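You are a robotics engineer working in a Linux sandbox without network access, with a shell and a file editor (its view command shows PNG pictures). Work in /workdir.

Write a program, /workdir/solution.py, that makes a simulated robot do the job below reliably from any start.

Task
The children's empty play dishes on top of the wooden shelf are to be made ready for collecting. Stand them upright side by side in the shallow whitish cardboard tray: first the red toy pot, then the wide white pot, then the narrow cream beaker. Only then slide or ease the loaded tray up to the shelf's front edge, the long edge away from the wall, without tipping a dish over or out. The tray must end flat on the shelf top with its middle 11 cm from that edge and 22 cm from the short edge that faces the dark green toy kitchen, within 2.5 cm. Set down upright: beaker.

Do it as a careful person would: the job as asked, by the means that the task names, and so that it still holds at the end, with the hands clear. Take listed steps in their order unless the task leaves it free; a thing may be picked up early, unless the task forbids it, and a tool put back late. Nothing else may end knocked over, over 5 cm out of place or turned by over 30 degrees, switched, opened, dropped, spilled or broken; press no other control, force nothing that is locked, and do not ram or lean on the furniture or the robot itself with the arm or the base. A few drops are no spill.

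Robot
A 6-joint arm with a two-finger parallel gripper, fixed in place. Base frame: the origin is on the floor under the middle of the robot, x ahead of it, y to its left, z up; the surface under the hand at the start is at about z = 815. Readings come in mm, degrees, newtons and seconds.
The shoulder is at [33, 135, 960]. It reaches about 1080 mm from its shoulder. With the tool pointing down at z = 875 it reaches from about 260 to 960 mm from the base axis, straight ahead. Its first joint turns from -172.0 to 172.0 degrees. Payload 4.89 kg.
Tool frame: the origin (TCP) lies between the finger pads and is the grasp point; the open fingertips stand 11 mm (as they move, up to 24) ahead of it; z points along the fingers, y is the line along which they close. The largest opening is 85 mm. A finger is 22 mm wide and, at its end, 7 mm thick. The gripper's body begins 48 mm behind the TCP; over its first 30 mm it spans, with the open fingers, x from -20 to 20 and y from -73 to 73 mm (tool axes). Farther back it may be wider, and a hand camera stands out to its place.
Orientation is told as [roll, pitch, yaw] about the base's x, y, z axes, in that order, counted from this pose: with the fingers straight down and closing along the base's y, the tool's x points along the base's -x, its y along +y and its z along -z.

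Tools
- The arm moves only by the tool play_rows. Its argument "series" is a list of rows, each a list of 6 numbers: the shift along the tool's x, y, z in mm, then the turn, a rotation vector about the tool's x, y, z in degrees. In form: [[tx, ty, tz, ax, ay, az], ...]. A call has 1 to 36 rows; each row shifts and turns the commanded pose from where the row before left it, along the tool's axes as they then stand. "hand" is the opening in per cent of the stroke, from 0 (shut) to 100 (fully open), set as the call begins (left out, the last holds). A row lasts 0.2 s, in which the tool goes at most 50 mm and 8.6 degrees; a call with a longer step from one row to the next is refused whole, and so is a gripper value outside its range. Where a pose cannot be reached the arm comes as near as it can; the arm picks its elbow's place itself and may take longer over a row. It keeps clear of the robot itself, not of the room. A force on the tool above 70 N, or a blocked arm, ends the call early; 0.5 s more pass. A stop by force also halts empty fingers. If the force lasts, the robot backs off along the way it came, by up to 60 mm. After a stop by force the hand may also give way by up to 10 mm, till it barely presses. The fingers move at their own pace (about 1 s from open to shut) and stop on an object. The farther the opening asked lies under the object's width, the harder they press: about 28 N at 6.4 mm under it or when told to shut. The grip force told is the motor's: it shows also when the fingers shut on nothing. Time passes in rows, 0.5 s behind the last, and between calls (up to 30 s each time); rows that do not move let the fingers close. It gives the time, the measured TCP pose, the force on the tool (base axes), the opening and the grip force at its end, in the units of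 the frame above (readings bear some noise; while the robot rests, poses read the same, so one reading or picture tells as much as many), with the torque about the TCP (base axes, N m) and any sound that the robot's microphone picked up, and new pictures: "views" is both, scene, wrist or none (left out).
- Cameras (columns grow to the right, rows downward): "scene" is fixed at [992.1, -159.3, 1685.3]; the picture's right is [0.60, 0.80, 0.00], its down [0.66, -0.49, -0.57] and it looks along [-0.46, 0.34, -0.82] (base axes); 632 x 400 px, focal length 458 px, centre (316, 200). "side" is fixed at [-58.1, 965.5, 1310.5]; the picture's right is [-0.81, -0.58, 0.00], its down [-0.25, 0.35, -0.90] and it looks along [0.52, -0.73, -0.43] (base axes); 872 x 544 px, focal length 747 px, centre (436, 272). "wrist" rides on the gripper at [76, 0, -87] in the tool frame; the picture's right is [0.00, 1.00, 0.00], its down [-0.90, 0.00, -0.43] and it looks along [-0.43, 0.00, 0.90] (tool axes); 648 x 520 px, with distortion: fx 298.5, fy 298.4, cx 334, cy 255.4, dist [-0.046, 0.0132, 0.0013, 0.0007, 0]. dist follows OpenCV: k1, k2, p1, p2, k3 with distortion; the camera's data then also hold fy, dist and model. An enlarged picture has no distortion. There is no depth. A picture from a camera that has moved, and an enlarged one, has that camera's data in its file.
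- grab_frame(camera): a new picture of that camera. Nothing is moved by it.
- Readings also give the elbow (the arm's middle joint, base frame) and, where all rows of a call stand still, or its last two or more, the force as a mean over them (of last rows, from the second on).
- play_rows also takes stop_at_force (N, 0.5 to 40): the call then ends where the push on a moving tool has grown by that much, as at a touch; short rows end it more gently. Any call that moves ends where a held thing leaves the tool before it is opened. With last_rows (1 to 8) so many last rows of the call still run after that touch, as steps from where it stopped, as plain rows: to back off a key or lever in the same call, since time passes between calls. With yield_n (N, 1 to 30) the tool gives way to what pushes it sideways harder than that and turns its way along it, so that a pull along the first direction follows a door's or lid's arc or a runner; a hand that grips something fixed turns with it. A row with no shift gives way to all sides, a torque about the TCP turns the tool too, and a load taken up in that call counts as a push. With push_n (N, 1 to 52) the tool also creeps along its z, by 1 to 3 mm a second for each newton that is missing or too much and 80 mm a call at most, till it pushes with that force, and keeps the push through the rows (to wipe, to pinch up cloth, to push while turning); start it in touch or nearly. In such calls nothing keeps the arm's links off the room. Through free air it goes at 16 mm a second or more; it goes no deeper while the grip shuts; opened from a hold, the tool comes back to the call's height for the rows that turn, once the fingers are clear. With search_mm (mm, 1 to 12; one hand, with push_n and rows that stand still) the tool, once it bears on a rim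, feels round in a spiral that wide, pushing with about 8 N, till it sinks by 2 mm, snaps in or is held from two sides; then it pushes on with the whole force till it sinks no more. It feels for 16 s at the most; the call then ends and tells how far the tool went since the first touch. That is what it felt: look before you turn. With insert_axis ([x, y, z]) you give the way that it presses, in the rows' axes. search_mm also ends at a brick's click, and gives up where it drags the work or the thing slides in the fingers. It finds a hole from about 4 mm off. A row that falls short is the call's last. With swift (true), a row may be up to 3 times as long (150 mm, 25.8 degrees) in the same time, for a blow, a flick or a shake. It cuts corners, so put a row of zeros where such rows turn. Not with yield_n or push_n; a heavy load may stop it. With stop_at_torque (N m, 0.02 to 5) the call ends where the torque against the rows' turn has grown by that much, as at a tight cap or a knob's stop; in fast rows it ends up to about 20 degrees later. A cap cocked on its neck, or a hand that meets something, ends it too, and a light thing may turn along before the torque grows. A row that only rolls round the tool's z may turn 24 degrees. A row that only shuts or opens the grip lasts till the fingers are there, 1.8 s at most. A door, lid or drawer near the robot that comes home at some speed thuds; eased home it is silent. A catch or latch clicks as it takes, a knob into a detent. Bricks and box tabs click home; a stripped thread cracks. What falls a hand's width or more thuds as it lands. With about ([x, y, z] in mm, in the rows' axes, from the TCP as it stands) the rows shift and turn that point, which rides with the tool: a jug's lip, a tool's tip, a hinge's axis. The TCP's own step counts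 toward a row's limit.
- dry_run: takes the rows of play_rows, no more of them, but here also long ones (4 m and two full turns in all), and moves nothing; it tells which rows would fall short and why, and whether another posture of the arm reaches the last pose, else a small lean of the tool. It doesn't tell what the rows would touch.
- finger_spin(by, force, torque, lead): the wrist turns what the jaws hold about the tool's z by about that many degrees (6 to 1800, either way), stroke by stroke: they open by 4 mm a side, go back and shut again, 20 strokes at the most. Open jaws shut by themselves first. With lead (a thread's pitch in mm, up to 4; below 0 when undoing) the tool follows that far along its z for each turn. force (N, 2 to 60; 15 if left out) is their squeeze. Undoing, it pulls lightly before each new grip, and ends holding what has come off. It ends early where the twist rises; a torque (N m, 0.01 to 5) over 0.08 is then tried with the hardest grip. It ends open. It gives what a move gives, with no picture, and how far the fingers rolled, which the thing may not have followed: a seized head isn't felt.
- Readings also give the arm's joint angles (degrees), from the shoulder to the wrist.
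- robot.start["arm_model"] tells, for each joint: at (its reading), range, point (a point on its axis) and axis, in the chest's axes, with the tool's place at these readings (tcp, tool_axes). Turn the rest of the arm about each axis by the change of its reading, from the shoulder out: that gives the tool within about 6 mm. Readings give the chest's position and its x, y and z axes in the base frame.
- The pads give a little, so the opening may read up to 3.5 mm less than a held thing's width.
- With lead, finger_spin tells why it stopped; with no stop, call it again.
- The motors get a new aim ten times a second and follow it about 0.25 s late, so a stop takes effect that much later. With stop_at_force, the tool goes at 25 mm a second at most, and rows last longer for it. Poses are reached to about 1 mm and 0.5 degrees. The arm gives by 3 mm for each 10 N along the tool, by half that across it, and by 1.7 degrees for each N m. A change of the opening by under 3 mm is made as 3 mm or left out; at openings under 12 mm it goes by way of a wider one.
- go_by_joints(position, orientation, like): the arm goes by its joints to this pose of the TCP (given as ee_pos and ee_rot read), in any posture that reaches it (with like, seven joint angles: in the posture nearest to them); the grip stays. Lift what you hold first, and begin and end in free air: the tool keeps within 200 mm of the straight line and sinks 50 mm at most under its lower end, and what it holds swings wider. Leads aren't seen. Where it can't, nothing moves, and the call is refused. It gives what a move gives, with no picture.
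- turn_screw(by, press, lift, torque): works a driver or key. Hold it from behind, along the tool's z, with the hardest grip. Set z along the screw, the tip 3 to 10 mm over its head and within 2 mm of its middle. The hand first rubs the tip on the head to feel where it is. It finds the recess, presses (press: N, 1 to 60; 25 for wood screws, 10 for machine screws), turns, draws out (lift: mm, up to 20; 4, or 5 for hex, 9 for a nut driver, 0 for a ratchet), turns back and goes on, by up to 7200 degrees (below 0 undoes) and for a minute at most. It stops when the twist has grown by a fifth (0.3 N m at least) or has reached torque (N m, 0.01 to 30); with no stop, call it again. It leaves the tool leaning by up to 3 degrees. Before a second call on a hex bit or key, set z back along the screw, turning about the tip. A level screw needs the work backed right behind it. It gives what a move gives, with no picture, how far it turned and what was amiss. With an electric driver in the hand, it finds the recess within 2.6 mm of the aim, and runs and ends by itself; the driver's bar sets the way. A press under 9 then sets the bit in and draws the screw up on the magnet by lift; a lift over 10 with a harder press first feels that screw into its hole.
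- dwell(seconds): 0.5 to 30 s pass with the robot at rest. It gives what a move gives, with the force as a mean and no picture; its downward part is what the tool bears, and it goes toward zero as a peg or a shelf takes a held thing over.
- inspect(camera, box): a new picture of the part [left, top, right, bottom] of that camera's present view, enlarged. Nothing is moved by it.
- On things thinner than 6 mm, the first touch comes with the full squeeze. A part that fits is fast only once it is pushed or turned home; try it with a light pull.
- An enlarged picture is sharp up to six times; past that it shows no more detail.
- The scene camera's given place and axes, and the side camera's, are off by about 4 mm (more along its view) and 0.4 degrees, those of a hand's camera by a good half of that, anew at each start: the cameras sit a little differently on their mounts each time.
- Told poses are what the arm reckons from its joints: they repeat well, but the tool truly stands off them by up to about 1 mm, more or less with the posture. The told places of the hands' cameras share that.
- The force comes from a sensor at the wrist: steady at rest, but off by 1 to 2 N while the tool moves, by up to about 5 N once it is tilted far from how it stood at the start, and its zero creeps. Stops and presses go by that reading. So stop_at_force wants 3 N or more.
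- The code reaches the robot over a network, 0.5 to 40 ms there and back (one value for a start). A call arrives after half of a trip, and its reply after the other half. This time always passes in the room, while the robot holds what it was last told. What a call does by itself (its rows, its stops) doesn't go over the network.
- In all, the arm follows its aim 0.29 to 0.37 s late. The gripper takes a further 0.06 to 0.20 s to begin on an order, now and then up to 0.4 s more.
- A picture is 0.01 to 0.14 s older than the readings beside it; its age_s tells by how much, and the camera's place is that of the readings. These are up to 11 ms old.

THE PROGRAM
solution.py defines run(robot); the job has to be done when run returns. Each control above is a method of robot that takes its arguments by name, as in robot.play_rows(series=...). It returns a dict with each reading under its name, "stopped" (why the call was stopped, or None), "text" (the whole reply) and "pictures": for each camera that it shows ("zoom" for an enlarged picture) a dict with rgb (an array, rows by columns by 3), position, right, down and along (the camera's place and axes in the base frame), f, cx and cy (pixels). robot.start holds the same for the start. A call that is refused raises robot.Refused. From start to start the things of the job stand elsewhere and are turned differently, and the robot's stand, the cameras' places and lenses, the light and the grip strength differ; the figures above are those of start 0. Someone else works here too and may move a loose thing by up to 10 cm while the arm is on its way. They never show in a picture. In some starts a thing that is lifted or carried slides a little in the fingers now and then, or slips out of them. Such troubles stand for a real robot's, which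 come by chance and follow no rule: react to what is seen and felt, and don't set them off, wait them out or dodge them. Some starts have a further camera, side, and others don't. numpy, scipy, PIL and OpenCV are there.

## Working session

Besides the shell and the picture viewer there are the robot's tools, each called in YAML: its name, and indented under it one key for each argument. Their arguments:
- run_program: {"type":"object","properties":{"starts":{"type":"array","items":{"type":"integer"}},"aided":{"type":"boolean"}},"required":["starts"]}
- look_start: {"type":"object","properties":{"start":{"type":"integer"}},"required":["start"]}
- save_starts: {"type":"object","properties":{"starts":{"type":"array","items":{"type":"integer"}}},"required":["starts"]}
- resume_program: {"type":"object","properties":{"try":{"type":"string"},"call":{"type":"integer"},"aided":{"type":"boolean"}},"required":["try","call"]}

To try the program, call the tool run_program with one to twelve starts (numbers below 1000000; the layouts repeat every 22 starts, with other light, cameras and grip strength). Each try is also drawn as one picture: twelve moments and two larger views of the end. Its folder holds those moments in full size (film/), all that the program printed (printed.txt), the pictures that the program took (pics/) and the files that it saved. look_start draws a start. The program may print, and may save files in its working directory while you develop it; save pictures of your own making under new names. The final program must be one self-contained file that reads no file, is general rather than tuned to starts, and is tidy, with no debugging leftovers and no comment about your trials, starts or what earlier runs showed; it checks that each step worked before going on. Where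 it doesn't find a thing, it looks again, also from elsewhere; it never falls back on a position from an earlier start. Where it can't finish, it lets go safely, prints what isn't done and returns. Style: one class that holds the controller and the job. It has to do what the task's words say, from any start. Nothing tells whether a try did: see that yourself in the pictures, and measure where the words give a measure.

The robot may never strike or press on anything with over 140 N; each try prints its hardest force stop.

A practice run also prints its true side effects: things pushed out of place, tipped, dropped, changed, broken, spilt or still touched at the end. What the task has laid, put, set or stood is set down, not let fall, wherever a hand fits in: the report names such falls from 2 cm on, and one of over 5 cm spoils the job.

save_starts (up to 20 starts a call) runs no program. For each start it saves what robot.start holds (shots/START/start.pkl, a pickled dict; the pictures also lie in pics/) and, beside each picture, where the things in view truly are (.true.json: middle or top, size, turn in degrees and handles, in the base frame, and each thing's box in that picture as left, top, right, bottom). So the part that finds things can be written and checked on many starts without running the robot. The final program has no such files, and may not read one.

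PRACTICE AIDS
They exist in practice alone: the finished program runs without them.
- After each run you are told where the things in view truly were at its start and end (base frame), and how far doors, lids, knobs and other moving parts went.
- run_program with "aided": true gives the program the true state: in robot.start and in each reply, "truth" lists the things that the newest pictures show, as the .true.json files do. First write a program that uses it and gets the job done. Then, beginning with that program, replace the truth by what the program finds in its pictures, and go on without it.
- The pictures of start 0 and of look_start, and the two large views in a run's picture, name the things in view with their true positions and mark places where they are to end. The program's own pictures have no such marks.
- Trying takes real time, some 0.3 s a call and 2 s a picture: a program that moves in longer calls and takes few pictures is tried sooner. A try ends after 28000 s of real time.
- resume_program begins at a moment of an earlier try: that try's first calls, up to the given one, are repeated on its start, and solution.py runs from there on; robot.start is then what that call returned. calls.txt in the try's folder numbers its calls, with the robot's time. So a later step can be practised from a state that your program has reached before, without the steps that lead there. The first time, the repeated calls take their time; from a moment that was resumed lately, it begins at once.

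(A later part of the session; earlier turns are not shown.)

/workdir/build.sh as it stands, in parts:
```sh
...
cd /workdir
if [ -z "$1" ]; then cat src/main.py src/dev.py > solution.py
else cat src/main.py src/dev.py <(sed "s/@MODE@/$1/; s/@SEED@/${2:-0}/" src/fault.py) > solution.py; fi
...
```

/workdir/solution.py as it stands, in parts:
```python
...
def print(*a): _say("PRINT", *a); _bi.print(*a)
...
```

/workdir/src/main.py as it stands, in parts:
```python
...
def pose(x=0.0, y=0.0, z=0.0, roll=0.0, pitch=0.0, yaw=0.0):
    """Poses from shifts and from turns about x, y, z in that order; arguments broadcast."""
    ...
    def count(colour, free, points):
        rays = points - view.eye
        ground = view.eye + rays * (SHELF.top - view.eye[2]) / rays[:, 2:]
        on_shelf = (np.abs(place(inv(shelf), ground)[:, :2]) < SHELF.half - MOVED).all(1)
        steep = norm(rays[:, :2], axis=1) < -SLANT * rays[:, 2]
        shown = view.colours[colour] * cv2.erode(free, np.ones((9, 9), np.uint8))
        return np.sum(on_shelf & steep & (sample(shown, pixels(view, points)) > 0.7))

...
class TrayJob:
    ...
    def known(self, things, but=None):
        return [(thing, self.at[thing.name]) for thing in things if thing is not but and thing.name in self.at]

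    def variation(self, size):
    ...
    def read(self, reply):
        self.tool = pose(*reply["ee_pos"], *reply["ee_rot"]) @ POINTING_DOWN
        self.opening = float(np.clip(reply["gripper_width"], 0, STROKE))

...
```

run_program:
  starts: [1049,1030,1021,1000,1001,1002,1003,1004,1005,1006,1007,1010]
  aided: true

```text
start 1049: the program ran to its end; ended at 225 s after 119 calls; force stops 0; side effects: none; picture: runs/016_start1049/film.png
truly, at the start (base frame, mm): toy pot middle [718.0, 74.0, 840.0], turned 161.0 degrees; white pairs tray middle [879.0, 272.0, 831.0], turned -45.0 degrees; white oil pot middle [516.0, 219.0, 850.0], turned -38.0 degrees; white beaker middle [632.0, 412.0, 858.0], turned -3.0 degrees; pine shelf top top [613.0, 377.0, 815.0], turned -45.0 degrees
truly, at the end (base frame, mm): toy pot middle [448.0, 334.0, 844.0], turned -120.0 degrees; white pairs tray middle [411.0, 412.0, 831.0], turned -45.0 degrees; white oil pot middle [414.0, 438.0, 854.0], turned -21.0 degrees; white beaker middle [315.0, 452.0, 862.0], turned -47.0 degrees; pine shelf top top [613.0, 377.0, 815.0], turned -45.0 degrees
Setback: test drop.
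Setback: the red toy pot has moved.
Done: the dishes stand in the tray, and the tray is at the front edge.

start 1030: the program ran to its end; ended at 206 s after 119 calls; force stops 0; side effects: none; picture: runs/016_start1030/film.png
truly, at the start (base frame, mm): toy pot middle [717.0, -39.0, 840.0], turned 115.0 degrees; white pairs tray middle [858.0, 194.0, 831.0], turned -45.0 degrees; white oil pot middle [544.0, 132.0, 850.0], turned 96.0 degrees; white beaker middle [616.0, 330.0, 858.0], turned -90.0 degrees; pine shelf top top [613.0, 306.0, 815.0], turned -45.0 degrees
truly, at the end (base frame, mm): toy pot middle [448.0, 263.0, 844.0], turned 29.0 degrees; white pairs tray middle [412.0, 341.0, 831.0], turned -45.0 degrees; white oil pot middle [413.0, 370.0, 854.0], turned 98.0 degrees; white beaker middle [313.0, 383.0, 862.0], turned -92.0 degrees; pine shelf top top [613.0, 306.0, 815.0], turned -45.0 degrees
Setback: the cream beaker has moved.
Setback: test drop.
Done: the dishes stand in the tray, and the tray is at the front edge.

start 1021: the program ran to its end; ended at 179 s after 86 calls; force stops 0; side effects: toy cup tipped; picture: runs/016_start1021/film.png
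truly, at the start (base frame, mm): toy pot middle [723.0, 80.0, 840.0], turned 168.0 degrees; white pairs tray middle [841.0, 261.0, 831.0], turned -45.0 degrees; white oil pot middle [590.0, 266.0, 850.0], turned 132.0 degrees; white beaker middle [524.0, 360.0, 858.0], turned -89.0 degrees; pine shelf top top [613.0, 377.0, 815.0], turned -45.0 degrees
truly, at the end (base frame, mm): toy pot middle [871.0, 180.0, 844.0], turned -153.0 degrees; white pairs tray middle [841.0, 261.0, 831.0], turned -45.0 degrees; white oil pot middle [836.0, 287.0, 854.0], turned 176.0 degrees; white beaker middle [743.0, 274.0, 846.0], turned -130.0 degrees; pine shelf top top [613.0, 377.0, 815.0], turned -45.0 degrees
Setback: test drop.
Setback: the hand has no room to move the cream beaker.
Setback: the hand has no room to move the cream beaker.
Setback: the hand has no room to move the cream beaker.
Setback: the hand has no room to move the cream beaker.
Setback: the hand has no room to move the cream beaker.
Setback: the hand has no room to move the cream beaker.
Setback: the hand has no room to move the cream beaker.
Setback: the hand has no room to move the cream beaker.
Setback: the hand has no room to move the cream beaker.
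Setback: the hand has no room to move the cream beaker.
Setback: the hand has no room to move the cream beaker.
Setback: the hand has no room to move the cream beaker.
Setback: the hand has no room to move the cream beaker.
Not done: loading the cream beaker, sliding the tray.

start 1000: the program ran to its end; ended at 191 s after 111 calls; force stops 0; side effects: none; picture: runs/016_start1000/film.png
truly, at the start (base frame, mm): toy pot middle [652.0, 165.0, 840.0], turned 134.0 degrees; white pairs tray middle [752.0, 380.0, 831.0], turned -45.0 degrees; white oil pot middle [543.0, 276.0, 850.0], turned 95.0 degrees; white beaker middle [437.0, 414.0, 858.0], turned 81.0 degrees; pine shelf top top [648.0, 412.0, 815.0], turned -45.0 degrees
truly, at the end (base frame, mm): toy pot middle [484.0, 372.0, 844.0], turned -151.0 degrees; white pairs tray middle [448.0, 450.0, 831.0], turned -45.0 degrees; white oil pot middle [449.0, 483.0, 854.0], turned -30.0 degrees; white beaker middle [349.0, 495.0, 862.0], turned 81.0 degrees; pine shelf top top [648.0, 412.0, 815.0], turned -45.0 degrees
Setback: test drop.
Done: the dishes stand in the tray, and the tray is at the front edge.

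start 1001: the program ran to its end; ended at 210 s after 116 calls; force stops 0; side effects: none; picture: runs/016_start1001/film.png
truly, at the start (base frame, mm): toy pot middle [694.0, 166.0, 840.0], turned 120.0 degrees; white pairs tray middle [840.0, 356.0, 831.0], turned -45.0 degrees; white oil pot middle [569.0, 267.0, 850.0], turned -114.0 degrees; white beaker middle [609.0, 416.0, 858.0], turned -171.0 degrees; pine shelf top top [648.0, 412.0, 815.0], turned -45.0 degrees
truly, at the end (base frame, mm): toy pot middle [474.0, 363.0, 844.0], turned -154.0 degrees; white pairs tray middle [442.0, 442.0, 831.0], turned -45.0 degrees; white oil pot middle [438.0, 471.0, 854.0], turned -125.0 degrees; white beaker middle [340.0, 488.0, 862.0], turned -96.0 degrees; pine shelf top top [648.0, 412.0, 815.0], turned -45.0 degrees
Setback: the red toy pot has moved.
Setback: test drop.
Done: the dishes stand in the tray, and the tray is at the front edge.

start 1002: the program ran to its end; ended at 182 s after 107 calls; force stops 0; side effects: none; picture: runs/016_start1002/film.png
truly, at the start (base frame, mm): toy pot middle [622.0, 193.0, 840.0], turned -177.0 degrees; white pairs tray middle [763.0, 370.0, 831.0], turned -45.0 degrees; white oil pot middle [448.0, 374.0, 850.0], turned 0.0 degrees; white beaker middle [547.0, 534.0, 858.0], turned 18.0 degrees; pine shelf top top [648.0, 342.0, 815.0], turned -45.0 degrees
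truly, at the end (base frame, mm): toy pot middle [480.0, 293.0, 844.0], turned -151.0 degrees; white pairs tray middle [445.0, 375.0, 831.0], turned -45.0 degrees; white oil pot middle [447.0, 403.0, 854.0], turned 7.0 degrees; white beaker middle [346.0, 415.0, 862.0], turned -27.0 degrees; pine shelf top top [648.0, 342.0, 815.0], turned -45.0 degrees
Setback: the red toy pot has moved.
Setback: test drop.
Done: the dishes stand in the tray, and the tray is at the front edge.

start 1003: the program ran to its end; ended at 189 s after 109 calls; force stops 0; side effects: none; picture: runs/016_start1003/film.png
truly, at the start (base frame, mm): toy pot middle [745.0, 80.0, 840.0], turned 32.0 degrees; white pairs tray middle [840.0, 296.0, 831.0], turned -45.0 degrees; white oil pot middle [560.0, 188.0, 850.0], turned -56.0 degrees; white beaker middle [570.0, 395.0, 858.0], turned 90.0 degrees; pine shelf top top [648.0, 342.0, 815.0], turned -45.0 degrees; orange block box lid middle [426.0, 338.0, 686.0], turned -45.0 degrees
truly, at the end (base frame, mm): toy pot middle [475.0, 292.0, 844.0], turned 28.0 degrees; white pairs tray middle [441.0, 375.0, 831.0], turned -45.0 degrees; white oil pot middle [441.0, 401.0, 854.0], turned -90.0 degrees; white beaker middle [340.0, 415.0, 862.0], turned 90.0 degrees; pine shelf top top [648.0, 342.0, 815.0], turned -45.0 degrees
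Setback: test drop.
Done: the dishes stand in the tray, and the tray is at the front edge.

start 1004: the program ran to its end; ended at 186 s after 87 calls; force stops 0; side effects: toy cup tipped; picture: runs/016_start1004/film.png
truly, at the start (base frame, mm): toy pot middle [810.0, 104.0, 840.0], turned 50.0 degrees; white pairs tray middle [853.0, 345.0, 831.0], turned -45.0 degrees; white oil pot middle [638.0, 183.0, 850.0], turned 21.0 degrees; white beaker middle [561.0, 391.0, 858.0], turned 1.0 degrees; pine shelf top top [648.0, 413.0, 815.0], turned -45.0 degrees; orange block box lid middle [425.0, 409.0, 686.0], turned -45.0 degrees
truly, at the end (base frame, mm): toy pot middle [895.0, 264.0, 844.0], turned 58.0 degrees; white pairs tray middle [853.0, 345.0, 831.0], turned -45.0 degrees; white oil pot middle [858.0, 373.0, 854.0], turned 95.0 degrees; white beaker middle [762.0, 347.0, 846.0], turned 41.0 degrees; pine shelf top top [648.0, 413.0, 815.0], turned -45.0 degrees
Setback: test drop.
Setback: the hand has no room to move the cream beaker.
Setback: the hand has no room to move the cream beaker.
Setback: the hand has no room to move the cream beaker.
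Setback: the hand has no room to move the cream beaker.
Setback: the hand has no room to move the cream beaker.
Setback: the hand has no room to move the cream beaker.
Setback: the hand has no room to move the cream beaker.
Setback: the hand has no room to move the cream beaker.
Setback: the hand has no room to move the cream beaker.
Setback: the hand has no room to move the cream beaker.
Setback: the hand has no room to move the cream beaker.
Setback: the hand has no room to move the cream beaker.
Setback: the hand has no room to move the cream beaker.
Not done: loading the cream beaker, sliding the tray.

start 1005: the program ran to its end; ended at 211 s after 111 calls; force stops 0; side effects: none; picture: runs/016_start1005/film.png
truly, at the start (base frame, mm): toy pot middle [718.0, 74.0, 840.0], turned 161.0 degrees; white pairs tray middle [879.0, 273.0, 831.0], turned -45.0 degrees; white oil pot middle [516.0, 219.0, 850.0], turned -38.0 degrees; white beaker middle [632.0, 412.0, 858.0], turned -3.0 degrees; pine shelf top top [613.0, 377.0, 815.0], turned -45.0 degrees
truly, at the end (base frame, mm): toy pot middle [433.0, 326.0, 844.0], turned -139.0 degrees; white pairs tray middle [410.0, 409.0, 831.0], turned -45.0 degrees; white oil pot middle [411.0, 436.0, 854.0], turned -46.0 degrees; white beaker middle [312.0, 449.0, 862.0], turned -3.0 degrees; pine shelf top top [613.0, 377.0, 815.0], turned -45.0 degrees
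Setback: test drop.
Done: the dishes stand in the tray, and the tray is at the front edge.

start 1006: the program ran to its end; ended at 178 s after 87 calls; force stops 0; side effects: toy cup tipped; picture: runs/016_start1006/film.png
truly, at the start (base frame, mm): toy pot middle [755.0, 132.0, 840.0], turned -138.0 degrees; white pairs tray middle [839.0, 371.0, 831.0], turned -45.0 degrees; white oil pot middle [593.0, 289.0, 850.0], turned 79.0 degrees; white beaker middle [490.0, 431.0, 858.0], turned -110.0 degrees; pine shelf top top [684.0, 377.0, 815.0], turned -45.0 degrees
truly, at the end (base frame, mm): toy pot middle [867.0, 285.0, 844.0], turned -137.0 degrees; white pairs tray middle [839.0, 371.0, 831.0], turned -45.0 degrees; white oil pot middle [836.0, 401.0, 854.0], turned 6.0 degrees; white beaker middle [745.0, 379.0, 846.0], turned -133.0 degrees; pine shelf top top [684.0, 377.0, 815.0], turned -45.0 degrees
Setback: test drop.
Setback: the hand has no room to move the cream beaker.
Setback: the hand has no room to move the cream beaker.
Setback: the hand has no room to move the cream beaker.
Setback: the hand has no room to move the cream beaker.
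Setback: the hand has no room to move the cream beaker.
Setback: the hand has no room to move the cream beaker.
Setback: the hand has no room to move the cream beaker.
Setback: the hand has no room to move the cream beaker.
Setback: the hand has no room to move the cream beaker.
Setback: the hand has no room to move the cream beaker.
Setback: the hand has no room to move the cream beaker.
Setback: the hand has no room to move the cream beaker.
Setback: the hand has no room to move the cream beaker.
Not done: loading the cream beaker, sliding the tray.

start 1007: the program ran to its end; ended at 183 s after 86 calls; force stops 0; side effects: toy cup tipped; toy cup was dropped, not set down; picture: runs/016_start1007/film.png
truly, at the start (base frame, mm): toy pot middle [805.0, 80.0, 840.0], turned 121.0 degrees; white pairs tray middle [815.0, 356.0, 831.0], turned -45.0 degrees; white oil pot middle [607.0, 291.0, 850.0], turned -49.0 degrees; white beaker middle [542.0, 404.0, 858.0], turned 30.0 degrees; pine shelf top top [684.0, 377.0, 815.0], turned -45.0 degrees
truly, at the end (base frame, mm): toy pot middle [853.0, 275.0, 844.0], turned -149.0 degrees; white pairs tray middle [815.0, 356.0, 831.0], turned -45.0 degrees; white oil pot middle [817.0, 385.0, 854.0], turned -94.0 degrees; white beaker middle [721.0, 355.0, 846.0], turned 42.0 degrees; pine shelf top top [684.0, 377.0, 815.0], turned -45.0 degrees
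Setback: test drop.
Setback: the hand has no room to move the cream beaker.
Setback: the hand has no room to move the cream beaker.
Setback: the hand has no room to move the cream beaker.
Setback: the hand has no room to move the cream beaker.
Setback: the hand has no room to move the cream beaker.
Setback: the hand has no room to move the cream beaker.
Setback: the hand has no room to move the cream beaker.
Setback: the hand has no room to move the cream beaker.
Setback: the hand has no room to move the cream beaker.
Setback: the hand has no room to move the cream beaker.
Setback: the hand has no room to move the cream beaker.
Setback: the hand has no room to move the cream beaker.
Setback: the hand has no room to move the cream beaker.
Not done: loading the cream beaker, sliding the tray.

start 1010: the program ran to its end; ended at 202 s after 117 calls; force stops 0; side effects: none; picture: runs/016_start1010/film.png
truly, at the start (base frame, mm): toy pot middle [666.0, 51.0, 840.0], turned 10.0 degrees; white pairs tray middle [703.0, 328.0, 831.0], turned -45.0 degrees; white oil pot middle [446.0, 231.0, 850.0], turned 3.0 degrees; white beaker middle [392.0, 352.0, 858.0], turned 127.0 degrees; pine shelf top top [578.0, 342.0, 815.0], turned -45.0 degrees
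truly, at the end (base frame, mm): toy pot middle [411.0, 300.0, 844.0], turned 30.0 degrees; white pairs tray middle [374.0, 378.0, 831.0], turned -45.0 degrees; white oil pot middle [375.0, 406.0, 854.0], turned 5.0 degrees; white beaker middle [275.0, 420.0, 862.0], turned 82.0 degrees; pine shelf top top [578.0, 342.0, 815.0], turned -45.0 degrees
Setback: the red toy pot has moved.
Setback: test drop.
Done: the dishes stand in the tray, and the tray is at the front edge.
```

```bash
cd /workdir && python - <<'EOF'
s=open('src/main.py').read()
a='''        return [(thing, self.at[thing.name]) for thing in things if thing is not but and thing.name in self.at]
'''
assert s.count(a)==1
s=s.replace(a,'''        """Those of the things whose place is known, each with its pose."""
        return [(each, self.at[each.name]) for each in things if each is not but and each.name in self.at]
''')
open('src/main.py','w').write(s)
import ast,re
t=ast.parse(s)
names=[n.name for n in ast.walk(t) if isinstance(n,ast.FunctionDef)]+[x.id for n in t.body if isinstance(n,ast.Assign) for x in ast.walk(n.targets[0]) if isinstance(x,ast.Name)]
print('unused:',[n for n in names if len(re.findall(r'\b'+n+r'\b',s))<2])
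print('classes:',[n.name for n in ast.walk(t) if isinstance(n,ast.ClassDef)],'longest line',max(map(len,s.split('\n'))),'lines',s.count('\n'))
EOF
cp src/main.py solution.py; cp src/main.py src/main_v4.py; grep -n "truth\|open(\|pickle\|imwrite\|trial" solution.py; grep -n "print(" solution.py; tail -5 solution.py
cat > judge.py <<'EOF'
# judge pasted end positions: start, red, tray, white, beaker, shelf (x y [z])
import sys, numpy as np
u=np.array([1,-1])/2**.5; v=np.array([1,1])/2**.5
for l in sys.stdin:
    w=list(map(float,l.split())); s=int(w[0]); r,t,wh,b=(np.array(w[1+3*k:4+3*k]) for k in range(4)); S=np.array(w[13:15])
    e=t[:2]-S; o=f"{s}: from front {e@v+229:.0f} from kitchen edge {e@u+388:.0f} err {np.hypot(e@v+119,e@u+168):.0f} z {t[2]:.0f}"; ok=np.hypot(e@v+119,e@u+168)<25
    for p,z,rad in((r,844,43),(wh,854,44),(b,862,23)):
        d=p[:2]-t[:2]; o+=f" | {d@u:.0f},{d@v:.0f}"; ok&=abs(p[2]-z)<=1 and abs(d@u)<143-rad+2 and abs(d@v)<103-rad+2
    print(o,'OK' if ok else 'FAIL')
EOF
```

```text
unused: ['__init__']
classes: ['TrayJob'] longest line 110 lines 1033
675:                    print("Done: the dishes stand in the tray, and the tray is at the front edge.")
678:                print(f"Setback: {trouble}.")
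789:        print(f"Not done: {self.undone}.")
            self.go(*self.route(goal), step=20 if self.held else 40, opening=opening)


def run(robot):
    TrayJob(robot).run()
```

run_program:
  starts: [2000,2001,2002,2003,2004,2005,2006,2007,2008,2009,2010]
  aided: false

```text
start 2000: the program ran to its end; ended at 119 s after 75 calls; force stops 0; side effects: none; picture: runs/017_start2000/film.png
truly, at the start (base frame, mm): toy pot middle [666.0, 51.0, 840.0], turned 10.0 degrees; white pairs tray middle [703.0, 328.0, 831.0], turned -45.0 degrees; white oil pot middle [446.0, 231.0, 850.0], turned 3.0 degrees; white beaker middle [392.0, 351.0, 858.0], turned 127.0 degrees; pine shelf top top [578.0, 342.0, 815.0], turned -45.0 degrees
truly, at the end (base frame, mm): toy pot middle [408.0, 291.0, 844.0], turned 28.0 degrees; white pairs tray middle [373.0, 372.0, 831.0], turned -45.0 degrees; white oil pot middle [373.0, 396.0, 854.0], turned -20.0 degrees; white beaker middle [274.0, 412.0, 862.0], turned 132.0 degrees; pine shelf top top [578.0, 342.0, 815.0], turned -45.0 degrees
Done: the dishes stand in the tray, and the tray is at the front edge.

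start 2001: the program ran to its end; ended at 122 s after 77 calls; force stops 0; side effects: none; picture: runs/017_start2001/film.png
truly, at the start (base frame, mm): toy pot middle [530.0, 178.0, 840.0], turned 80.0 degrees; white pairs tray middle [665.0, 411.0, 831.0], turned -45.0 degrees; white oil pot middle [344.0, 337.0, 850.0], turned 56.0 degrees; white beaker middle [408.0, 575.0, 858.0], turned 94.0 degrees; pine shelf top top [542.0, 377.0, 815.0], turned -45.0 degrees
truly, at the end (base frame, mm): toy pot middle [377.0, 332.0, 844.0], turned 29.0 degrees; white pairs tray middle [341.0, 413.0, 831.0], turned -46.0 degrees; white oil pot middle [343.0, 438.0, 854.0], turned 56.0 degrees; white beaker middle [244.0, 455.0, 862.0], turned 94.0 degrees; pine shelf top top [542.0, 377.0, 815.0], turned -45.0 degrees
Done: the dishes stand in the tray, and the tray is at the front edge.

start 2002: the program ran to its end; ended at 122 s after 76 calls; force stops 0; side effects: none; picture: runs/017_start2002/film.png
truly, at the start (base frame, mm): toy pot middle [613.0, 55.0, 840.0], turned 42.0 degrees; white pairs tray middle [734.0, 310.0, 831.0], turned -45.0 degrees; white oil pot middle [520.0, 253.0, 850.0], turned -144.0 degrees; white beaker middle [501.0, 405.0, 858.0], turned -153.0 degrees; pine shelf top top [578.0, 342.0, 815.0], turned -45.0 degrees
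truly, at the end (base frame, mm): toy pot middle [415.0, 297.0, 844.0], turned 31.0 degrees; white pairs tray middle [377.0, 376.0, 831.0], turned -45.0 degrees; white oil pot middle [381.0, 403.0, 854.0], turned -144.0 degrees; white beaker middle [278.0, 415.0, 862.0], turned -152.0 degrees; pine shelf top top [578.0, 342.0, 815.0], turned -45.0 degrees
Done: the dishes stand in the tray, and the tray is at the front edge.

start 2003: the program ran to its end; ended at 120 s after 75 calls; force stops 0; side effects: none; picture: runs/017_start2003/film.png
truly, at the start (base frame, mm): toy pot middle [736.0, 66.0, 840.0], turned 168.0 degrees; white pairs tray middle [803.0, 321.0, 831.0], turned -45.0 degrees; white oil pot middle [523.0, 218.0, 850.0], turned -75.0 degrees; white beaker middle [486.0, 431.0, 858.0], turned 16.0 degrees; pine shelf top top [613.0, 377.0, 815.0], turned -45.0 degrees
truly, at the end (base frame, mm): toy pot middle [443.0, 328.0, 844.0], turned -153.0 degrees; white pairs tray middle [408.0, 409.0, 831.0], turned -45.0 degrees; white oil pot middle [408.0, 433.0, 854.0], turned -77.0 degrees; white beaker middle [308.0, 450.0, 862.0], turned 17.0 degrees; pine shelf top top [613.0, 377.0, 815.0], turned -45.0 degrees
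Done: the dishes stand in the tray, and the tray is at the front edge.

start 2004: the program ran to its end; ended at 117 s after 76 calls; force stops 0; side effects: none; picture: runs/017_start2004/film.png
truly, at the start (base frame, mm): toy pot middle [621.0, 45.0, 840.0], turned 38.0 degrees; white pairs tray middle [677.0, 304.0, 831.0], turned -45.0 degrees; white oil pot middle [460.0, 209.0, 850.0], turned -33.0 degrees; white beaker middle [455.0, 420.0, 858.0], turned 108.0 degrees; pine shelf top top [578.0, 342.0, 815.0], turned -45.0 degrees
truly, at the end (base frame, mm): toy pot middle [416.0, 301.0, 844.0], turned 33.0 degrees; white pairs tray middle [376.0, 379.0, 831.0], turned -45.0 degrees; white oil pot middle [380.0, 407.0, 854.0], turned -29.0 degrees; white beaker middle [278.0, 421.0, 862.0], turned 108.0 degrees; pine shelf top top [578.0, 342.0, 815.0], turned -45.0 degrees
Done: the dishes stand in the tray, and the tray is at the front edge.

start 2005: the program ran to its end; ended at 129 s after 77 calls; force stops 0; side effects: none; picture: runs/017_start2005/film.png
truly, at the start (base frame, mm): toy pot middle [642.0, 204.0, 840.0], turned 125.0 degrees; white pairs tray middle [786.0, 376.0, 831.0], turned -45.0 degrees; white oil pot middle [489.0, 325.0, 850.0], turned -149.0 degrees; white beaker middle [540.0, 451.0, 858.0], turned 62.0 degrees; pine shelf top top [613.0, 448.0, 815.0], turned -45.0 degrees
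truly, at the end (base frame, mm): toy pot middle [447.0, 402.0, 844.0], turned -150.0 degrees; white pairs tray middle [409.0, 482.0, 831.0], turned -45.0 degrees; white oil pot middle [410.0, 507.0, 854.0], turned -120.0 degrees; white beaker middle [312.0, 521.0, 862.0], turned 56.0 degrees; pine shelf top top [613.0, 448.0, 815.0], turned -45.0 degrees
Done: the dishes stand in the tray, and the tray is at the front edge.

start 2006: the program ran to its end; ended at 125 s after 76 calls; force stops 0; side effects: none; picture: runs/017_start2006/film.png
truly, at the start (base frame, mm): toy pot middle [699.0, 114.0, 840.0], turned -65.0 degrees; white pairs tray middle [719.0, 360.0, 831.0], turned -45.0 degrees; white oil pot middle [501.0, 286.0, 850.0], turned 102.0 degrees; white beaker middle [527.0, 523.0, 858.0], turned -125.0 degrees; pine shelf top top [648.0, 342.0, 815.0], turned -45.0 degrees; orange block box lid middle [426.0, 338.0, 686.0], turned -45.0 degrees
truly, at the end (base frame, mm): toy pot middle [474.0, 291.0, 844.0], turned -157.0 degrees; white pairs tray middle [442.0, 374.0, 831.0], turned -45.0 degrees; white oil pot middle [439.0, 397.0, 854.0], turned 95.0 degrees; white beaker middle [343.0, 415.0, 862.0], turned -125.0 degrees; pine shelf top top [648.0, 342.0, 815.0], turned -45.0 degrees
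Done: the dishes stand in the tray, and the tray is at the front edge.

start 2007: the program ran to its end; ended at 145 s after 84 calls; force stops 0; side effects: none; picture: runs/017_start2007/film.png
truly, at the start (base frame, mm): toy pot middle [729.0, 8.0, 840.0], turned -45.0 degrees; white pairs tray middle [871.0, 173.0, 831.0], turned -45.0 degrees; white oil pot middle [571.0, 175.0, 850.0], turned -76.0 degrees; white beaker middle [583.0, 375.0, 858.0], turned 7.0 degrees; pine shelf top top [648.0, 342.0, 815.0], turned -45.0 degrees; orange block box lid middle [426.0, 338.0, 686.0], turned -45.0 degrees
truly, at the end (base frame, mm): toy pot middle [479.0, 291.0, 844.0], turned 27.0 degrees; white pairs tray middle [444.0, 374.0, 831.0], turned -46.0 degrees; white oil pot middle [445.0, 401.0, 854.0], turned -76.0 degrees; white beaker middle [345.0, 416.0, 862.0], turned 8.0 degrees; pine shelf top top [648.0, 342.0, 815.0], turned -45.0 degrees
Setback: the red toy pot has moved.
Done: the dishes stand in the tray, and the tray is at the front edge.

start 2008: the program ran to its end; ended at 132 s after 77 calls; force stops 0; side effects: none; picture: runs/017_start2008/film.png
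truly, at the start (base frame, mm): toy pot middle [682.0, 91.0, 840.0], turned -142.0 degrees; white pairs tray middle [821.0, 268.0, 831.0], turned -45.0 degrees; white oil pot middle [559.0, 184.0, 850.0], turned -114.0 degrees; white beaker middle [509.0, 333.0, 858.0], turned -156.0 degrees; pine shelf top top [578.0, 413.0, 815.0], turned -45.0 degrees
truly, at the end (base frame, mm): toy pot middle [413.0, 377.0, 844.0], turned -149.0 degrees; white pairs tray middle [377.0, 449.0, 831.0], turned -45.0 degrees; white oil pot middle [376.0, 482.0, 854.0], turned -111.0 degrees; white beaker middle [276.0, 497.0, 862.0], turned -155.0 degrees; pine shelf top top [578.0, 413.0, 815.0], turned -45.0 degrees
Done: the dishes stand in the tray, and the tray is at the front edge.

start 2009: the program ran to its end; ended at 122 s after 77 calls; force stops 0; side effects: none; picture: runs/017_start2009/film.png
truly, at the start (base frame, mm): toy pot middle [614.0, 193.0, 840.0], turned 69.0 degrees; white pairs tray middle [739.0, 376.0, 831.0], turned -45.0 degrees; white oil pot middle [469.0, 267.0, 850.0], turned 31.0 degrees; white beaker middle [443.0, 417.0, 858.0], turned 104.0 degrees; pine shelf top top [613.0, 377.0, 815.0], turned -45.0 degrees
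truly, at the end (base frame, mm): toy pot middle [426.0, 347.0, 844.0], turned 33.0 degrees; white pairs tray middle [409.0, 412.0, 831.0], turned -45.0 degrees; white oil pot middle [407.0, 453.0, 854.0], turned 29.0 degrees; white beaker middle [306.0, 454.0, 862.0], turned 105.0 degrees; pine shelf top top [613.0, 377.0, 815.0], turned -45.0 degrees
Done: the dishes stand in the tray, and the tray is at the front edge.

start 2010: the program ran to its end; ended at 130 s after 76 calls; force stops 0; side effects: none; picture: runs/017_start2010/film.png
truly, at the start (base frame, mm): toy pot middle [733.0, 92.0, 840.0], turned -174.0 degrees; white pairs tray middle [826.0, 328.0, 831.0], turned -45.0 degrees; white oil pot middle [583.0, 203.0, 850.0], turned -45.0 degrees; white beaker middle [537.0, 311.0, 858.0], turned -168.0 degrees; pine shelf top top [613.0, 377.0, 815.0], turned -45.0 degrees
truly, at the end (base frame, mm): toy pot middle [436.0, 323.0, 844.0], turned -154.0 degrees; white pairs tray middle [404.0, 408.0, 831.0], turned -45.0 degrees; white oil pot middle [399.0, 435.0, 854.0], turned -84.0 degrees; white beaker middle [304.0, 446.0, 862.0], turned -169.0 degrees; pine shelf top top [613.0, 377.0, 815.0], turned -45.0 degrees
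Done: the dishes stand in the tray, and the tray is at the front edge.
```

```bash
cd /workdir && cmp solution.py src/main.py && echo same && wc -l solution.py && cat judge.py
```

```text
same
1033 solution.py
# judge pasted end positions: start, red, tray, white, beaker, shelf (x y [z])
import sys, numpy as np
u=np.array([1,-1])/2**.5; v=np.array([1,1])/2**.5
for l in sys.stdin:
    w=list(map(float,l.split())); s=int(w[0]); r,t,wh,b=(np.array(w[1+3*k:4+3*k]) for k in range(4)); S=np.array(w[13:15])
    e=t[:2]-S; o=f"{s}: from front {e@v+229:.0f} from kitchen edge {e@u+388:.0f} err {np.hypot(e@v+119,e@u+168):.0f} z {t[2]:.0f}"; ok=np.hypot(e@v+119,e@u+168)<25
    for p,z,rad in((r,844,43),(wh,854,44),(b,862,23)):
        d=p[:2]-t[:2]; o+=f" | {d@u:.0f},{d@v:.0f}"; ok&=abs(p[2]-z)<=1 and abs(d@u)<143-rad+2 and abs(d@v)<103-rad+2
    print(o,'OK' if ok else 'FAIL')
```

```bash
cd /workdir && sed -n 1,330p solution.py
```

```text
"""Load three play dishes into the cardboard tray, then slide the tray to the shelf's front edge.

Lengths are in mm and angles in degrees. A pose is a 4 x 4 matrix in the base frame; the origin
of a dish or of the tray is the middle of its underside. The shelf's pose lies in the middle of
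its top, with y toward the wall. Things are found by fitting their outlines to the hand camera's
pictures, and are looked at again before and after every step.
"""
from types import SimpleNamespace as Record

import cv2
import numpy as np
from numpy.linalg import inv, norm
from scipy.spatial.transform import Rotation

UP = np.array([0.0, 0.0, 1.0])
POINTING_DOWN = np.diag([-1.0, 1.0, -1.0, 1.0])
STROKE = 85.0

# The wrist's centre lies "hand" behind the TCP, "link" from the forearm's end and "aside" of the
# plane in which upper arm and forearm stretch to "reach".
ARM = Record(hand=242.0, link=100.0, aside=134.0, reach=805.0)

# Finger openings: on the way in, when gripping and when letting go.
PINCH = Record(open=30.0, shut=0.0, loose=22.0)
SPAN = Record(open=85.0, shut=50.0, loose=78.0)

# Colours as (log red/green, log green/blue) under neutral light.
COLOURS = {"wood": (0.29, 0.47), "red": (0.62, 0.19), "cream": (0.14, 0.37), "pale": (0.02, 0.13)}

SHELF = Record(half=np.array([388.0, 229.0]), top=815.0)
TRAY = Record(name="tray", half=np.array([146.0, 106.0]), height=32.0, wall=3.2, floor=4.0, jaws=PINCH)
FROM_KITCHEN_EDGE, FROM_FRONT_EDGE = 220.0, 110.0

# rim, foot and handles are radii; floor is the inner radius and height. A dish is gripped
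# "aside" of its axis and "depth" under its rim, with the hand leaning to match its taper.
RED = Record(name="red toy pot", colour="red", rim=47.0, foot=43.0, height=50.0, wall=3.8,
             floor=(42.0, 9.0), handles=66.0, jaws=PINCH, aside=43.5, depth=2.0, lean=5.0,
             slot=(80.0, -30.0))
WHITE = Record(name="white pot", colour="pale", rim=47.7, foot=43.5, height=70.0, wall=4.2,
               floor=(41.5, 9.0), handles=0.0, jaws=PINCH, aside=43.5, depth=2.0, lean=2.5,
               slot=(-20.0, 20.0))
BEAKER = Record(name="cream beaker", colour="cream", rim=30.5, foot=23.0, height=85.0, wall=3.9,
                floor=(21.0, 5.0), handles=0.0, jaws=SPAN, aside=0.0, depth=15.0, lean=0.0,
                slot=(-100.0, -40.0))
DISHES = (RED, WHITE, BEAKER)
THINGS = (TRAY, *DISHES)
HANDLE = Record(half_width=11.0, depth=7.0)

SURE, FOUND, FAIR = 0.6, 0.42, 0.3  # outline scores: beyond doubt, for a new place, for the expected place
UPRIGHT, ON_SIDE = 12.0, 55.0       # tilts under which a dish stands and over which it lies
SLANT = 1.1                         # tangent of the flattest line of sight that is trusted
MOVED = 12.0                        # shift from which a thing counts as moved
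MISMATCH = 8                        # wrong points round the tray's outline from which it counts as moved
STAND_OFF = 130.0                   # how far back the hand pauses before a grip and after letting go
CARRY_HEIGHT = 46.0                 # of a carried dish's foot over the shelf, just above the tray's wall
LOOKOUT_HEIGHT = 360.0              # of the TCP over the shelf, for a view of all things
TOLERANCE = 10.0                    # between the tray's middle and its goal
ROUNDS = 16                         # steps and retries before giving up


# ---------------------------------------------------------------- geometry

def unit(vectors):
    return vectors / (norm(vectors, axis=-1, keepdims=True) + 1e-9)


def wrap(angle, period=360.0):
    return (angle + period / 2) % period - period / 2


def pose(x=0.0, y=0.0, z=0.0, roll=0.0, pitch=0.0, yaw=0.0):
    """Poses from shifts and from turns about x, y, z in that order; arguments broadcast."""
    values = np.stack(np.broadcast_arrays(x, y, z, roll, pitch, yaw), -1).astype(float)
    flat = values.reshape(-1, 6)
    poses = np.tile(np.eye(4), (len(flat), 1, 1))
    poses[:, :3, :3] = Rotation.from_euler("xyz", flat[:, 3:], degrees=True).as_matrix()
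    poses[:, :3, 3] = flat[:, :3]
    return poses.reshape(values.shape[:-1] + (4, 4))


def place(poses, points):
    """Points given in the frames of the poses, in the outer frame."""
    return points @ np.swapaxes(poses[..., :3, :3], -1, -2) + poses[..., None, :3, 3]


def heading(poses, axis=0):
    return np.degrees(np.arctan2(poses[..., 1, axis], poses[..., 0, axis]))


def tilt(poses):
    return np.degrees(np.arccos(np.clip(poses[..., 2, 2], -1, 1)))


def distance(first, second):
    return norm(first[..., :3, 3] - second[..., :3, 3], axis=-1)


def turn(first, second):
    """The rotation vectors, in the first poses' axes, that turn them into the second."""
    return np.degrees(Rotation.from_matrix((inv(first) @ second)[..., :3, :3]).as_rotvec())


def between(start, end, shares):
    """The poses at these shares of the straight way from start to end."""
    poses = np.tile(start, (len(shares), 1, 1))
    turns = Rotation.from_rotvec(np.radians(np.outer(shares, turn(start, end))))
    poses[:, :3, :3] = start[:3, :3] @ turns.as_matrix()
    poses[:, :3, 3] += np.outer(shares, end[:3, 3] - start[:3, 3])
    return poses


def path(corners, step):
    """Poses along the straight ways through the corners, at most a step (or step / 5 degrees) apart."""
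    legs = [corners[0][None]]
    for start, end in zip(corners, corners[1:]):
        count = int(max(distance(start, end), 5 * norm(turn(start, end))) / step) + 1
        legs.append(between(start, end, np.arange(1, count + 1) / count))
    return np.concatenate(legs)


def ring(count):
    angles = np.arange(count) * 2 * np.pi / count
    return np.stack([np.cos(angles), np.sin(angles), np.zeros(count)], -1)


def grid(*axes):
    return np.stack(np.meshgrid(*axes, indexing="ij"), -1).reshape(-1, len(axes))


def raster(half, step, yaws=(0,)):
    """Level poses a step apart over a rectangle round the origin, each at all these yaws."""
    lines = [step * np.arange(-count, count + 1) for count in np.floor_divide(half, step)]
    x, y, yaw = grid(*lines, yaws).T
    return pose(x, y, yaw=yaw)


def rectangle(half, count):
    """Points round a rectangle, with the outward normal and the step along the side at each."""
    normals = np.repeat(np.round(ring(4)), count, 0)
    along = np.cross(UP, normals) * np.append(half, 0)
    shares = np.tile((np.arange(count) + 0.5) * 2 / count - 1, 4)[:, None]
    return normals * np.append(half, 0) + shares * along, normals, along * 2 / count


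def outside(*excesses):
    """The signed distance from a box or cylinder, from the excess along each of its axes."""
    excesses = np.stack(excesses)
    return norm(np.maximum(excesses, 0), axis=0) + np.minimum(excesses.max(0), 0)


def climb(merit, spread, rounds=9, count=150):
    """Maximise merit(rows of parameters) near zero by the cross-entropy method."""
    random = np.random.default_rng(0)
    best = middle = np.zeros(len(spread))
    cover = np.diag(np.square(spread, dtype=float))
    for _ in range(rounds):
        rows = np.vstack([best, middle, random.multivariate_normal(middle, cover, count)])
        elite = rows[np.argsort(-merit(rows))[:count // 8]]
        best, offsets = elite[0], elite - middle
        cover = 0.15 * cover + 0.85 * offsets.T @ offsets / len(elite)
        middle = elite.mean(0)
    return best


# ---------------------------------------------------------------- shapes

def fingertip(opening):
    """How far the fingertips stand ahead of the TCP."""
    return np.sqrt(57.5 ** 2 - (opening / 2 - 5.7) ** 2) - 33.0


def hand_parts(opening):
    """The gripper as convex bodies, each given by its corners in the tool frame."""
    pad, tip = opening / 2, fingertip(opening)
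    profiles = [(12, [(pad - 1, tip + 1), (pad + 9, tip + 1), (pad - 1, tip - 38), (pad + 15, tip - 38)]),
                (15, [(pad, tip - 38), (pad + 15, tip - 33), (pad + 33, tip - 47), (pad + 5, tip - 58)]),
                (20, [(pad, tip - 46), (pad + 14, tip - 46), (6, -76), (22, -76)]),
                (15, [(pad + 18, tip - 51), (pad + 33, tip - 47), (48, -80), (72, -66)])]
    parts = [np.array([(x, side * y, z) for x in (-width, width) for y, z in profile])
             for side in (-1, 1) for width, profile in profiles]
    return parts + [grid([-30, 30], [-30, 30], [-62, -80])]


def hand_balls(opening):
    """Fingers, body, camera and wrist as balls: rows of x, y, z and radius in the tool frame."""
    pad, tip = opening / 2, fingertip(opening)
    finger = [(pad + 4, tip - 4, 5.5), (pad + 5, tip - 15, 7), (pad + 7, tip - 28, 9),
              (pad + 18, tip - 46, 15), (pad / 2 + 40, tip / 2 - 60, 15), (58, -72, 15)]
    fingers = [(x, side * y, z, radius) for y, z, radius in finger for x in (-7, 7) for side in (-1, 1)]
    body = [(0, 0, -95, 42), (0, 0, -145, 45), (0, 0, -195, 50), (0, 0, -250, 65)]
    camera = [(80, 0, -98, 28), (48, 0, -120, 22)]
    return np.array(fingers + body + camera, float)


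def spare_reach(tools, shoulder):
    """By how much the arm could stretch farther than these tool poses need."""
    wrists = tools[:, :3, 3] - ARM.hand * tools[:, :3, 2] - shoulder
    offset = np.arcsin(np.minimum(ARM.aside / norm(wrists[:, :2], axis=1), 1))
    across = pose(yaw=np.degrees(np.arctan2(wrists[:, 1], wrists[:, 0]) - offset))[:, :3, 1]
    link = unit(np.cross(tools[:, :3, 2], across))
    return ARM.reach - norm(wrists - ARM.aside * across - ARM.link * link, axis=1)


def dish_hull(dish, margin=0.0):
    """Points round a dish's foot, waist and rim."""
    levels = np.linspace((dish.foot + margin, 0.0), (dish.rim + margin, dish.height), 3)
    return np.vstack([ring(24) * radius + z * UP for radius, z in levels])


def dish_balls(dish):
    """A dish with its handles as balls of no radius."""
    reach, width = dish.handles, HANDLE.half_width
    handles = grid([-reach, reach], [-width, 0, width], [dish.height - HANDLE.depth])
    return np.pad(np.vstack([dish_hull(dish), handles]), ((0, 0), (0, 1)))


def distance_from(thing, points):
    """The signed distance of points, given in a thing's frame, from a dish or from the tray's walls."""
    x, y, z = np.moveaxis(points, -1, 0)
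    beyond = np.abs(z - thing.height / 2) - thing.height / 2
    if thing is TRAY:
        across = np.maximum(np.abs(x) - TRAY.half[0], np.abs(y) - TRAY.half[1])
        return outside(np.abs(across + TRAY.wall / 2) - TRAY.wall / 2, beyond)
    return np.minimum(outside(np.hypot(x, y) - thing.rim, beyond),
                      outside(np.abs(x) - thing.handles, np.abs(y) - HANDLE.half_width, beyond))


def in_tray(tray, poses, margin=0.0):
    return (np.abs((inv(tray) @ poses)[..., :2, 3]) < TRAY.half - margin).all(-1)


def resting(dish, poses, tray):
    """The poses of a dish, raised or lowered till it touches the shelf or the tray's floor."""
    sine = np.hypot(poses[..., 0, 2], poses[..., 1, 2])
    lowest = np.minimum(-dish.foot * sine, dish.height * poses[..., 2, 2] - dish.rim * sine)
    ground = SHELF.top + (0.0 if tray is None else TRAY.floor * in_tray(tray, poses))
    poses = poses.copy()
    poses[..., 2, 3] = ground - lowest
    return poses


def settled(dish, poses, tray):
    """The poses of a dish come to rest on its foot or on its side, whichever is nearer."""
    on_side = tilt(poses) > ON_SIDE
    pitch = on_side * np.degrees(np.arctan2(dish.height, dish.rim - dish.foot))
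    yaw = np.where(on_side, heading(poses, axis=2), heading(poses))
    return resting(dish, pose(poses[..., 0, 3], poses[..., 1, 3], pitch=pitch, yaw=yaw), tray)


def dish_grips(dish, pitches):
    """Poses of the tool in a dish's frame, all round it, and how much less each is liked."""
    spin, side, pitch = grid(np.arange(0, 360, 15), [-1, 1] if dish.aside else [0], pitches).T
    at_rim = pose(yaw=spin) @ pose(y=side * dish.aside, z=dish.height - dish.depth) @ POINTING_DOWN
    poses = at_rim @ pose(roll=side * dish.lean) @ pose(z=10, pitch=pitch) @ pose(z=-10)
    from_midway = np.abs(wrap(spin, 180)) * (dish.handles > 0)
    return poses[from_midway <= 45], (0.15 * from_midway + 0.1 * np.abs(pitch))[from_midway <= 45]


def tray_grips():
    """Poses of the tool in the tray's frame, astride its walls, and how much less each is liked."""
    points, normals, _ = rectangle(TRAY.half - TRAY.wall / 2, 19)
    clear_of_corners = (np.abs(points[:, :2]) < TRAY.half - 35).any(1)
    points, normals = points[clear_of_corners], normals[clear_of_corners]
    yaws = np.degrees(np.arctan2(normals[:, 1], normals[:, 0])) + [[-90], [90]]
    poses = pose(points[:, 0], points[:, 1], TRAY.height + 2, yaw=yaws) @ POINTING_DOWN
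    off_middle = norm(np.cross(points, normals), axis=1)
    return poses.reshape(-1, 4, 4), np.tile(0.05 * off_middle + 0.03 * points[:, 1], 2)


# ---------------------------------------------------------------- pictures

def prepare(picture, cast=(0.0, 0.0)):
    """A picture freed of distortion, with its camera, its colour classes and an edge cache."""
    lens = np.array([[picture["f"], 0, picture["cx"]],
                     [0, picture.get("fy", picture["f"]), picture["cy"]], [0, 0, 1]], float)
    rgb = np.ascontiguousarray(picture["rgb"], np.uint8)
    if picture.get("dist") is not None:
        rgb = cv2.undistort(rgb, lens, np.array(picture["dist"], float))
    logs = np.log(cv2.GaussianBlur(rgb.astype(np.float32), (0, 0), 0.7) + 4)
    chroma = logs[..., :2] - logs[..., 1:] - np.float32(cast)
    capped = np.minimum(chroma, np.float32([COLOURS["red"][0], 0.55]))
    likeness = {name: 1 / (1e-5 + np.square(capped - np.float32(colour)).sum(-1) ** 2)
                for name, colour in COLOURS.items()}
    total = sum(likeness.values())
    return Record(eye=np.array(picture["position"], float), lens=lens, chroma=chroma, edges={},
                  axes=np.array([picture["right"], picture["down"], picture["along"]], float).T,
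                  channels=np.dstack([logs.mean(-1), 2 * chroma]),
                  colours={name: share / total for name, share in likeness.items()},
                  free=np.ones(rgb.shape[:2], np.float32))


def pixels(view, points):
    local = (points - view.eye) @ view.axes
    found = local[..., :2] / np.maximum(local[..., 2:], 1.0) * np.diag(view.lens)[:2]
    return found + view.lens[:2, 2]


def sample(image, where):
    """The image's values at rows of pixels; 0 outside the image."""
    rows = np.clip(where, -9, 9999).astype(np.float32).reshape(-1, where.shape[-2], 2)
    values = [cv2.remap(image, rows[first:first + 30000], None, cv2.INTER_LINEAR)
              for first in range(0, len(rows), 30000)]
    return np.concatenate(values).reshape(where.shape[:-1] + image.shape[2:])


def covered(view, bodies):
    """The view with all that lies behind these convex bodies marked as hidden."""
    free = view.free.copy()
    for corners in bodies:
        hull = cv2.convexHull(np.clip(pixels(view, corners), -5000, 5000).astype(np.int32))
        cv2.fillConvexPoly(free, hull, 0.0)
    return Record(**{**vars(view), "free": free})


def blur_for(view, z, size):
    """The blur in pixels that spans about this size at height z under the camera."""
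    return float(np.clip(np.round(view.lens[0, 0] * size / max(view.eye[2] - z, 50)), 1, 6))


def edge_field(view, blur):
    """Edge strength (0 to 1) times the cosine and sine of twice the gradient's angle."""
    if blur not in view.edges:
        smooth = cv2.GaussianBlur(view.channels, (0, 0), blur)
        dx, dy = (cv2.Sobel(smooth, -1, *order, scale=blur / 8) for order in ((1, 0), (0, 1)))
        xx, xy, yy = (dx * dx).sum(-1), (dx * dy).sum(-1), (dy * dy).sum(-1)
        strength = np.sqrt(xx + yy) + 1e-6
        view.edges[blur] = np.dstack([xx - yy, 2 * xy]) / (strength * (strength + 0.05))[..., None]
    return view.edges[blur]
```

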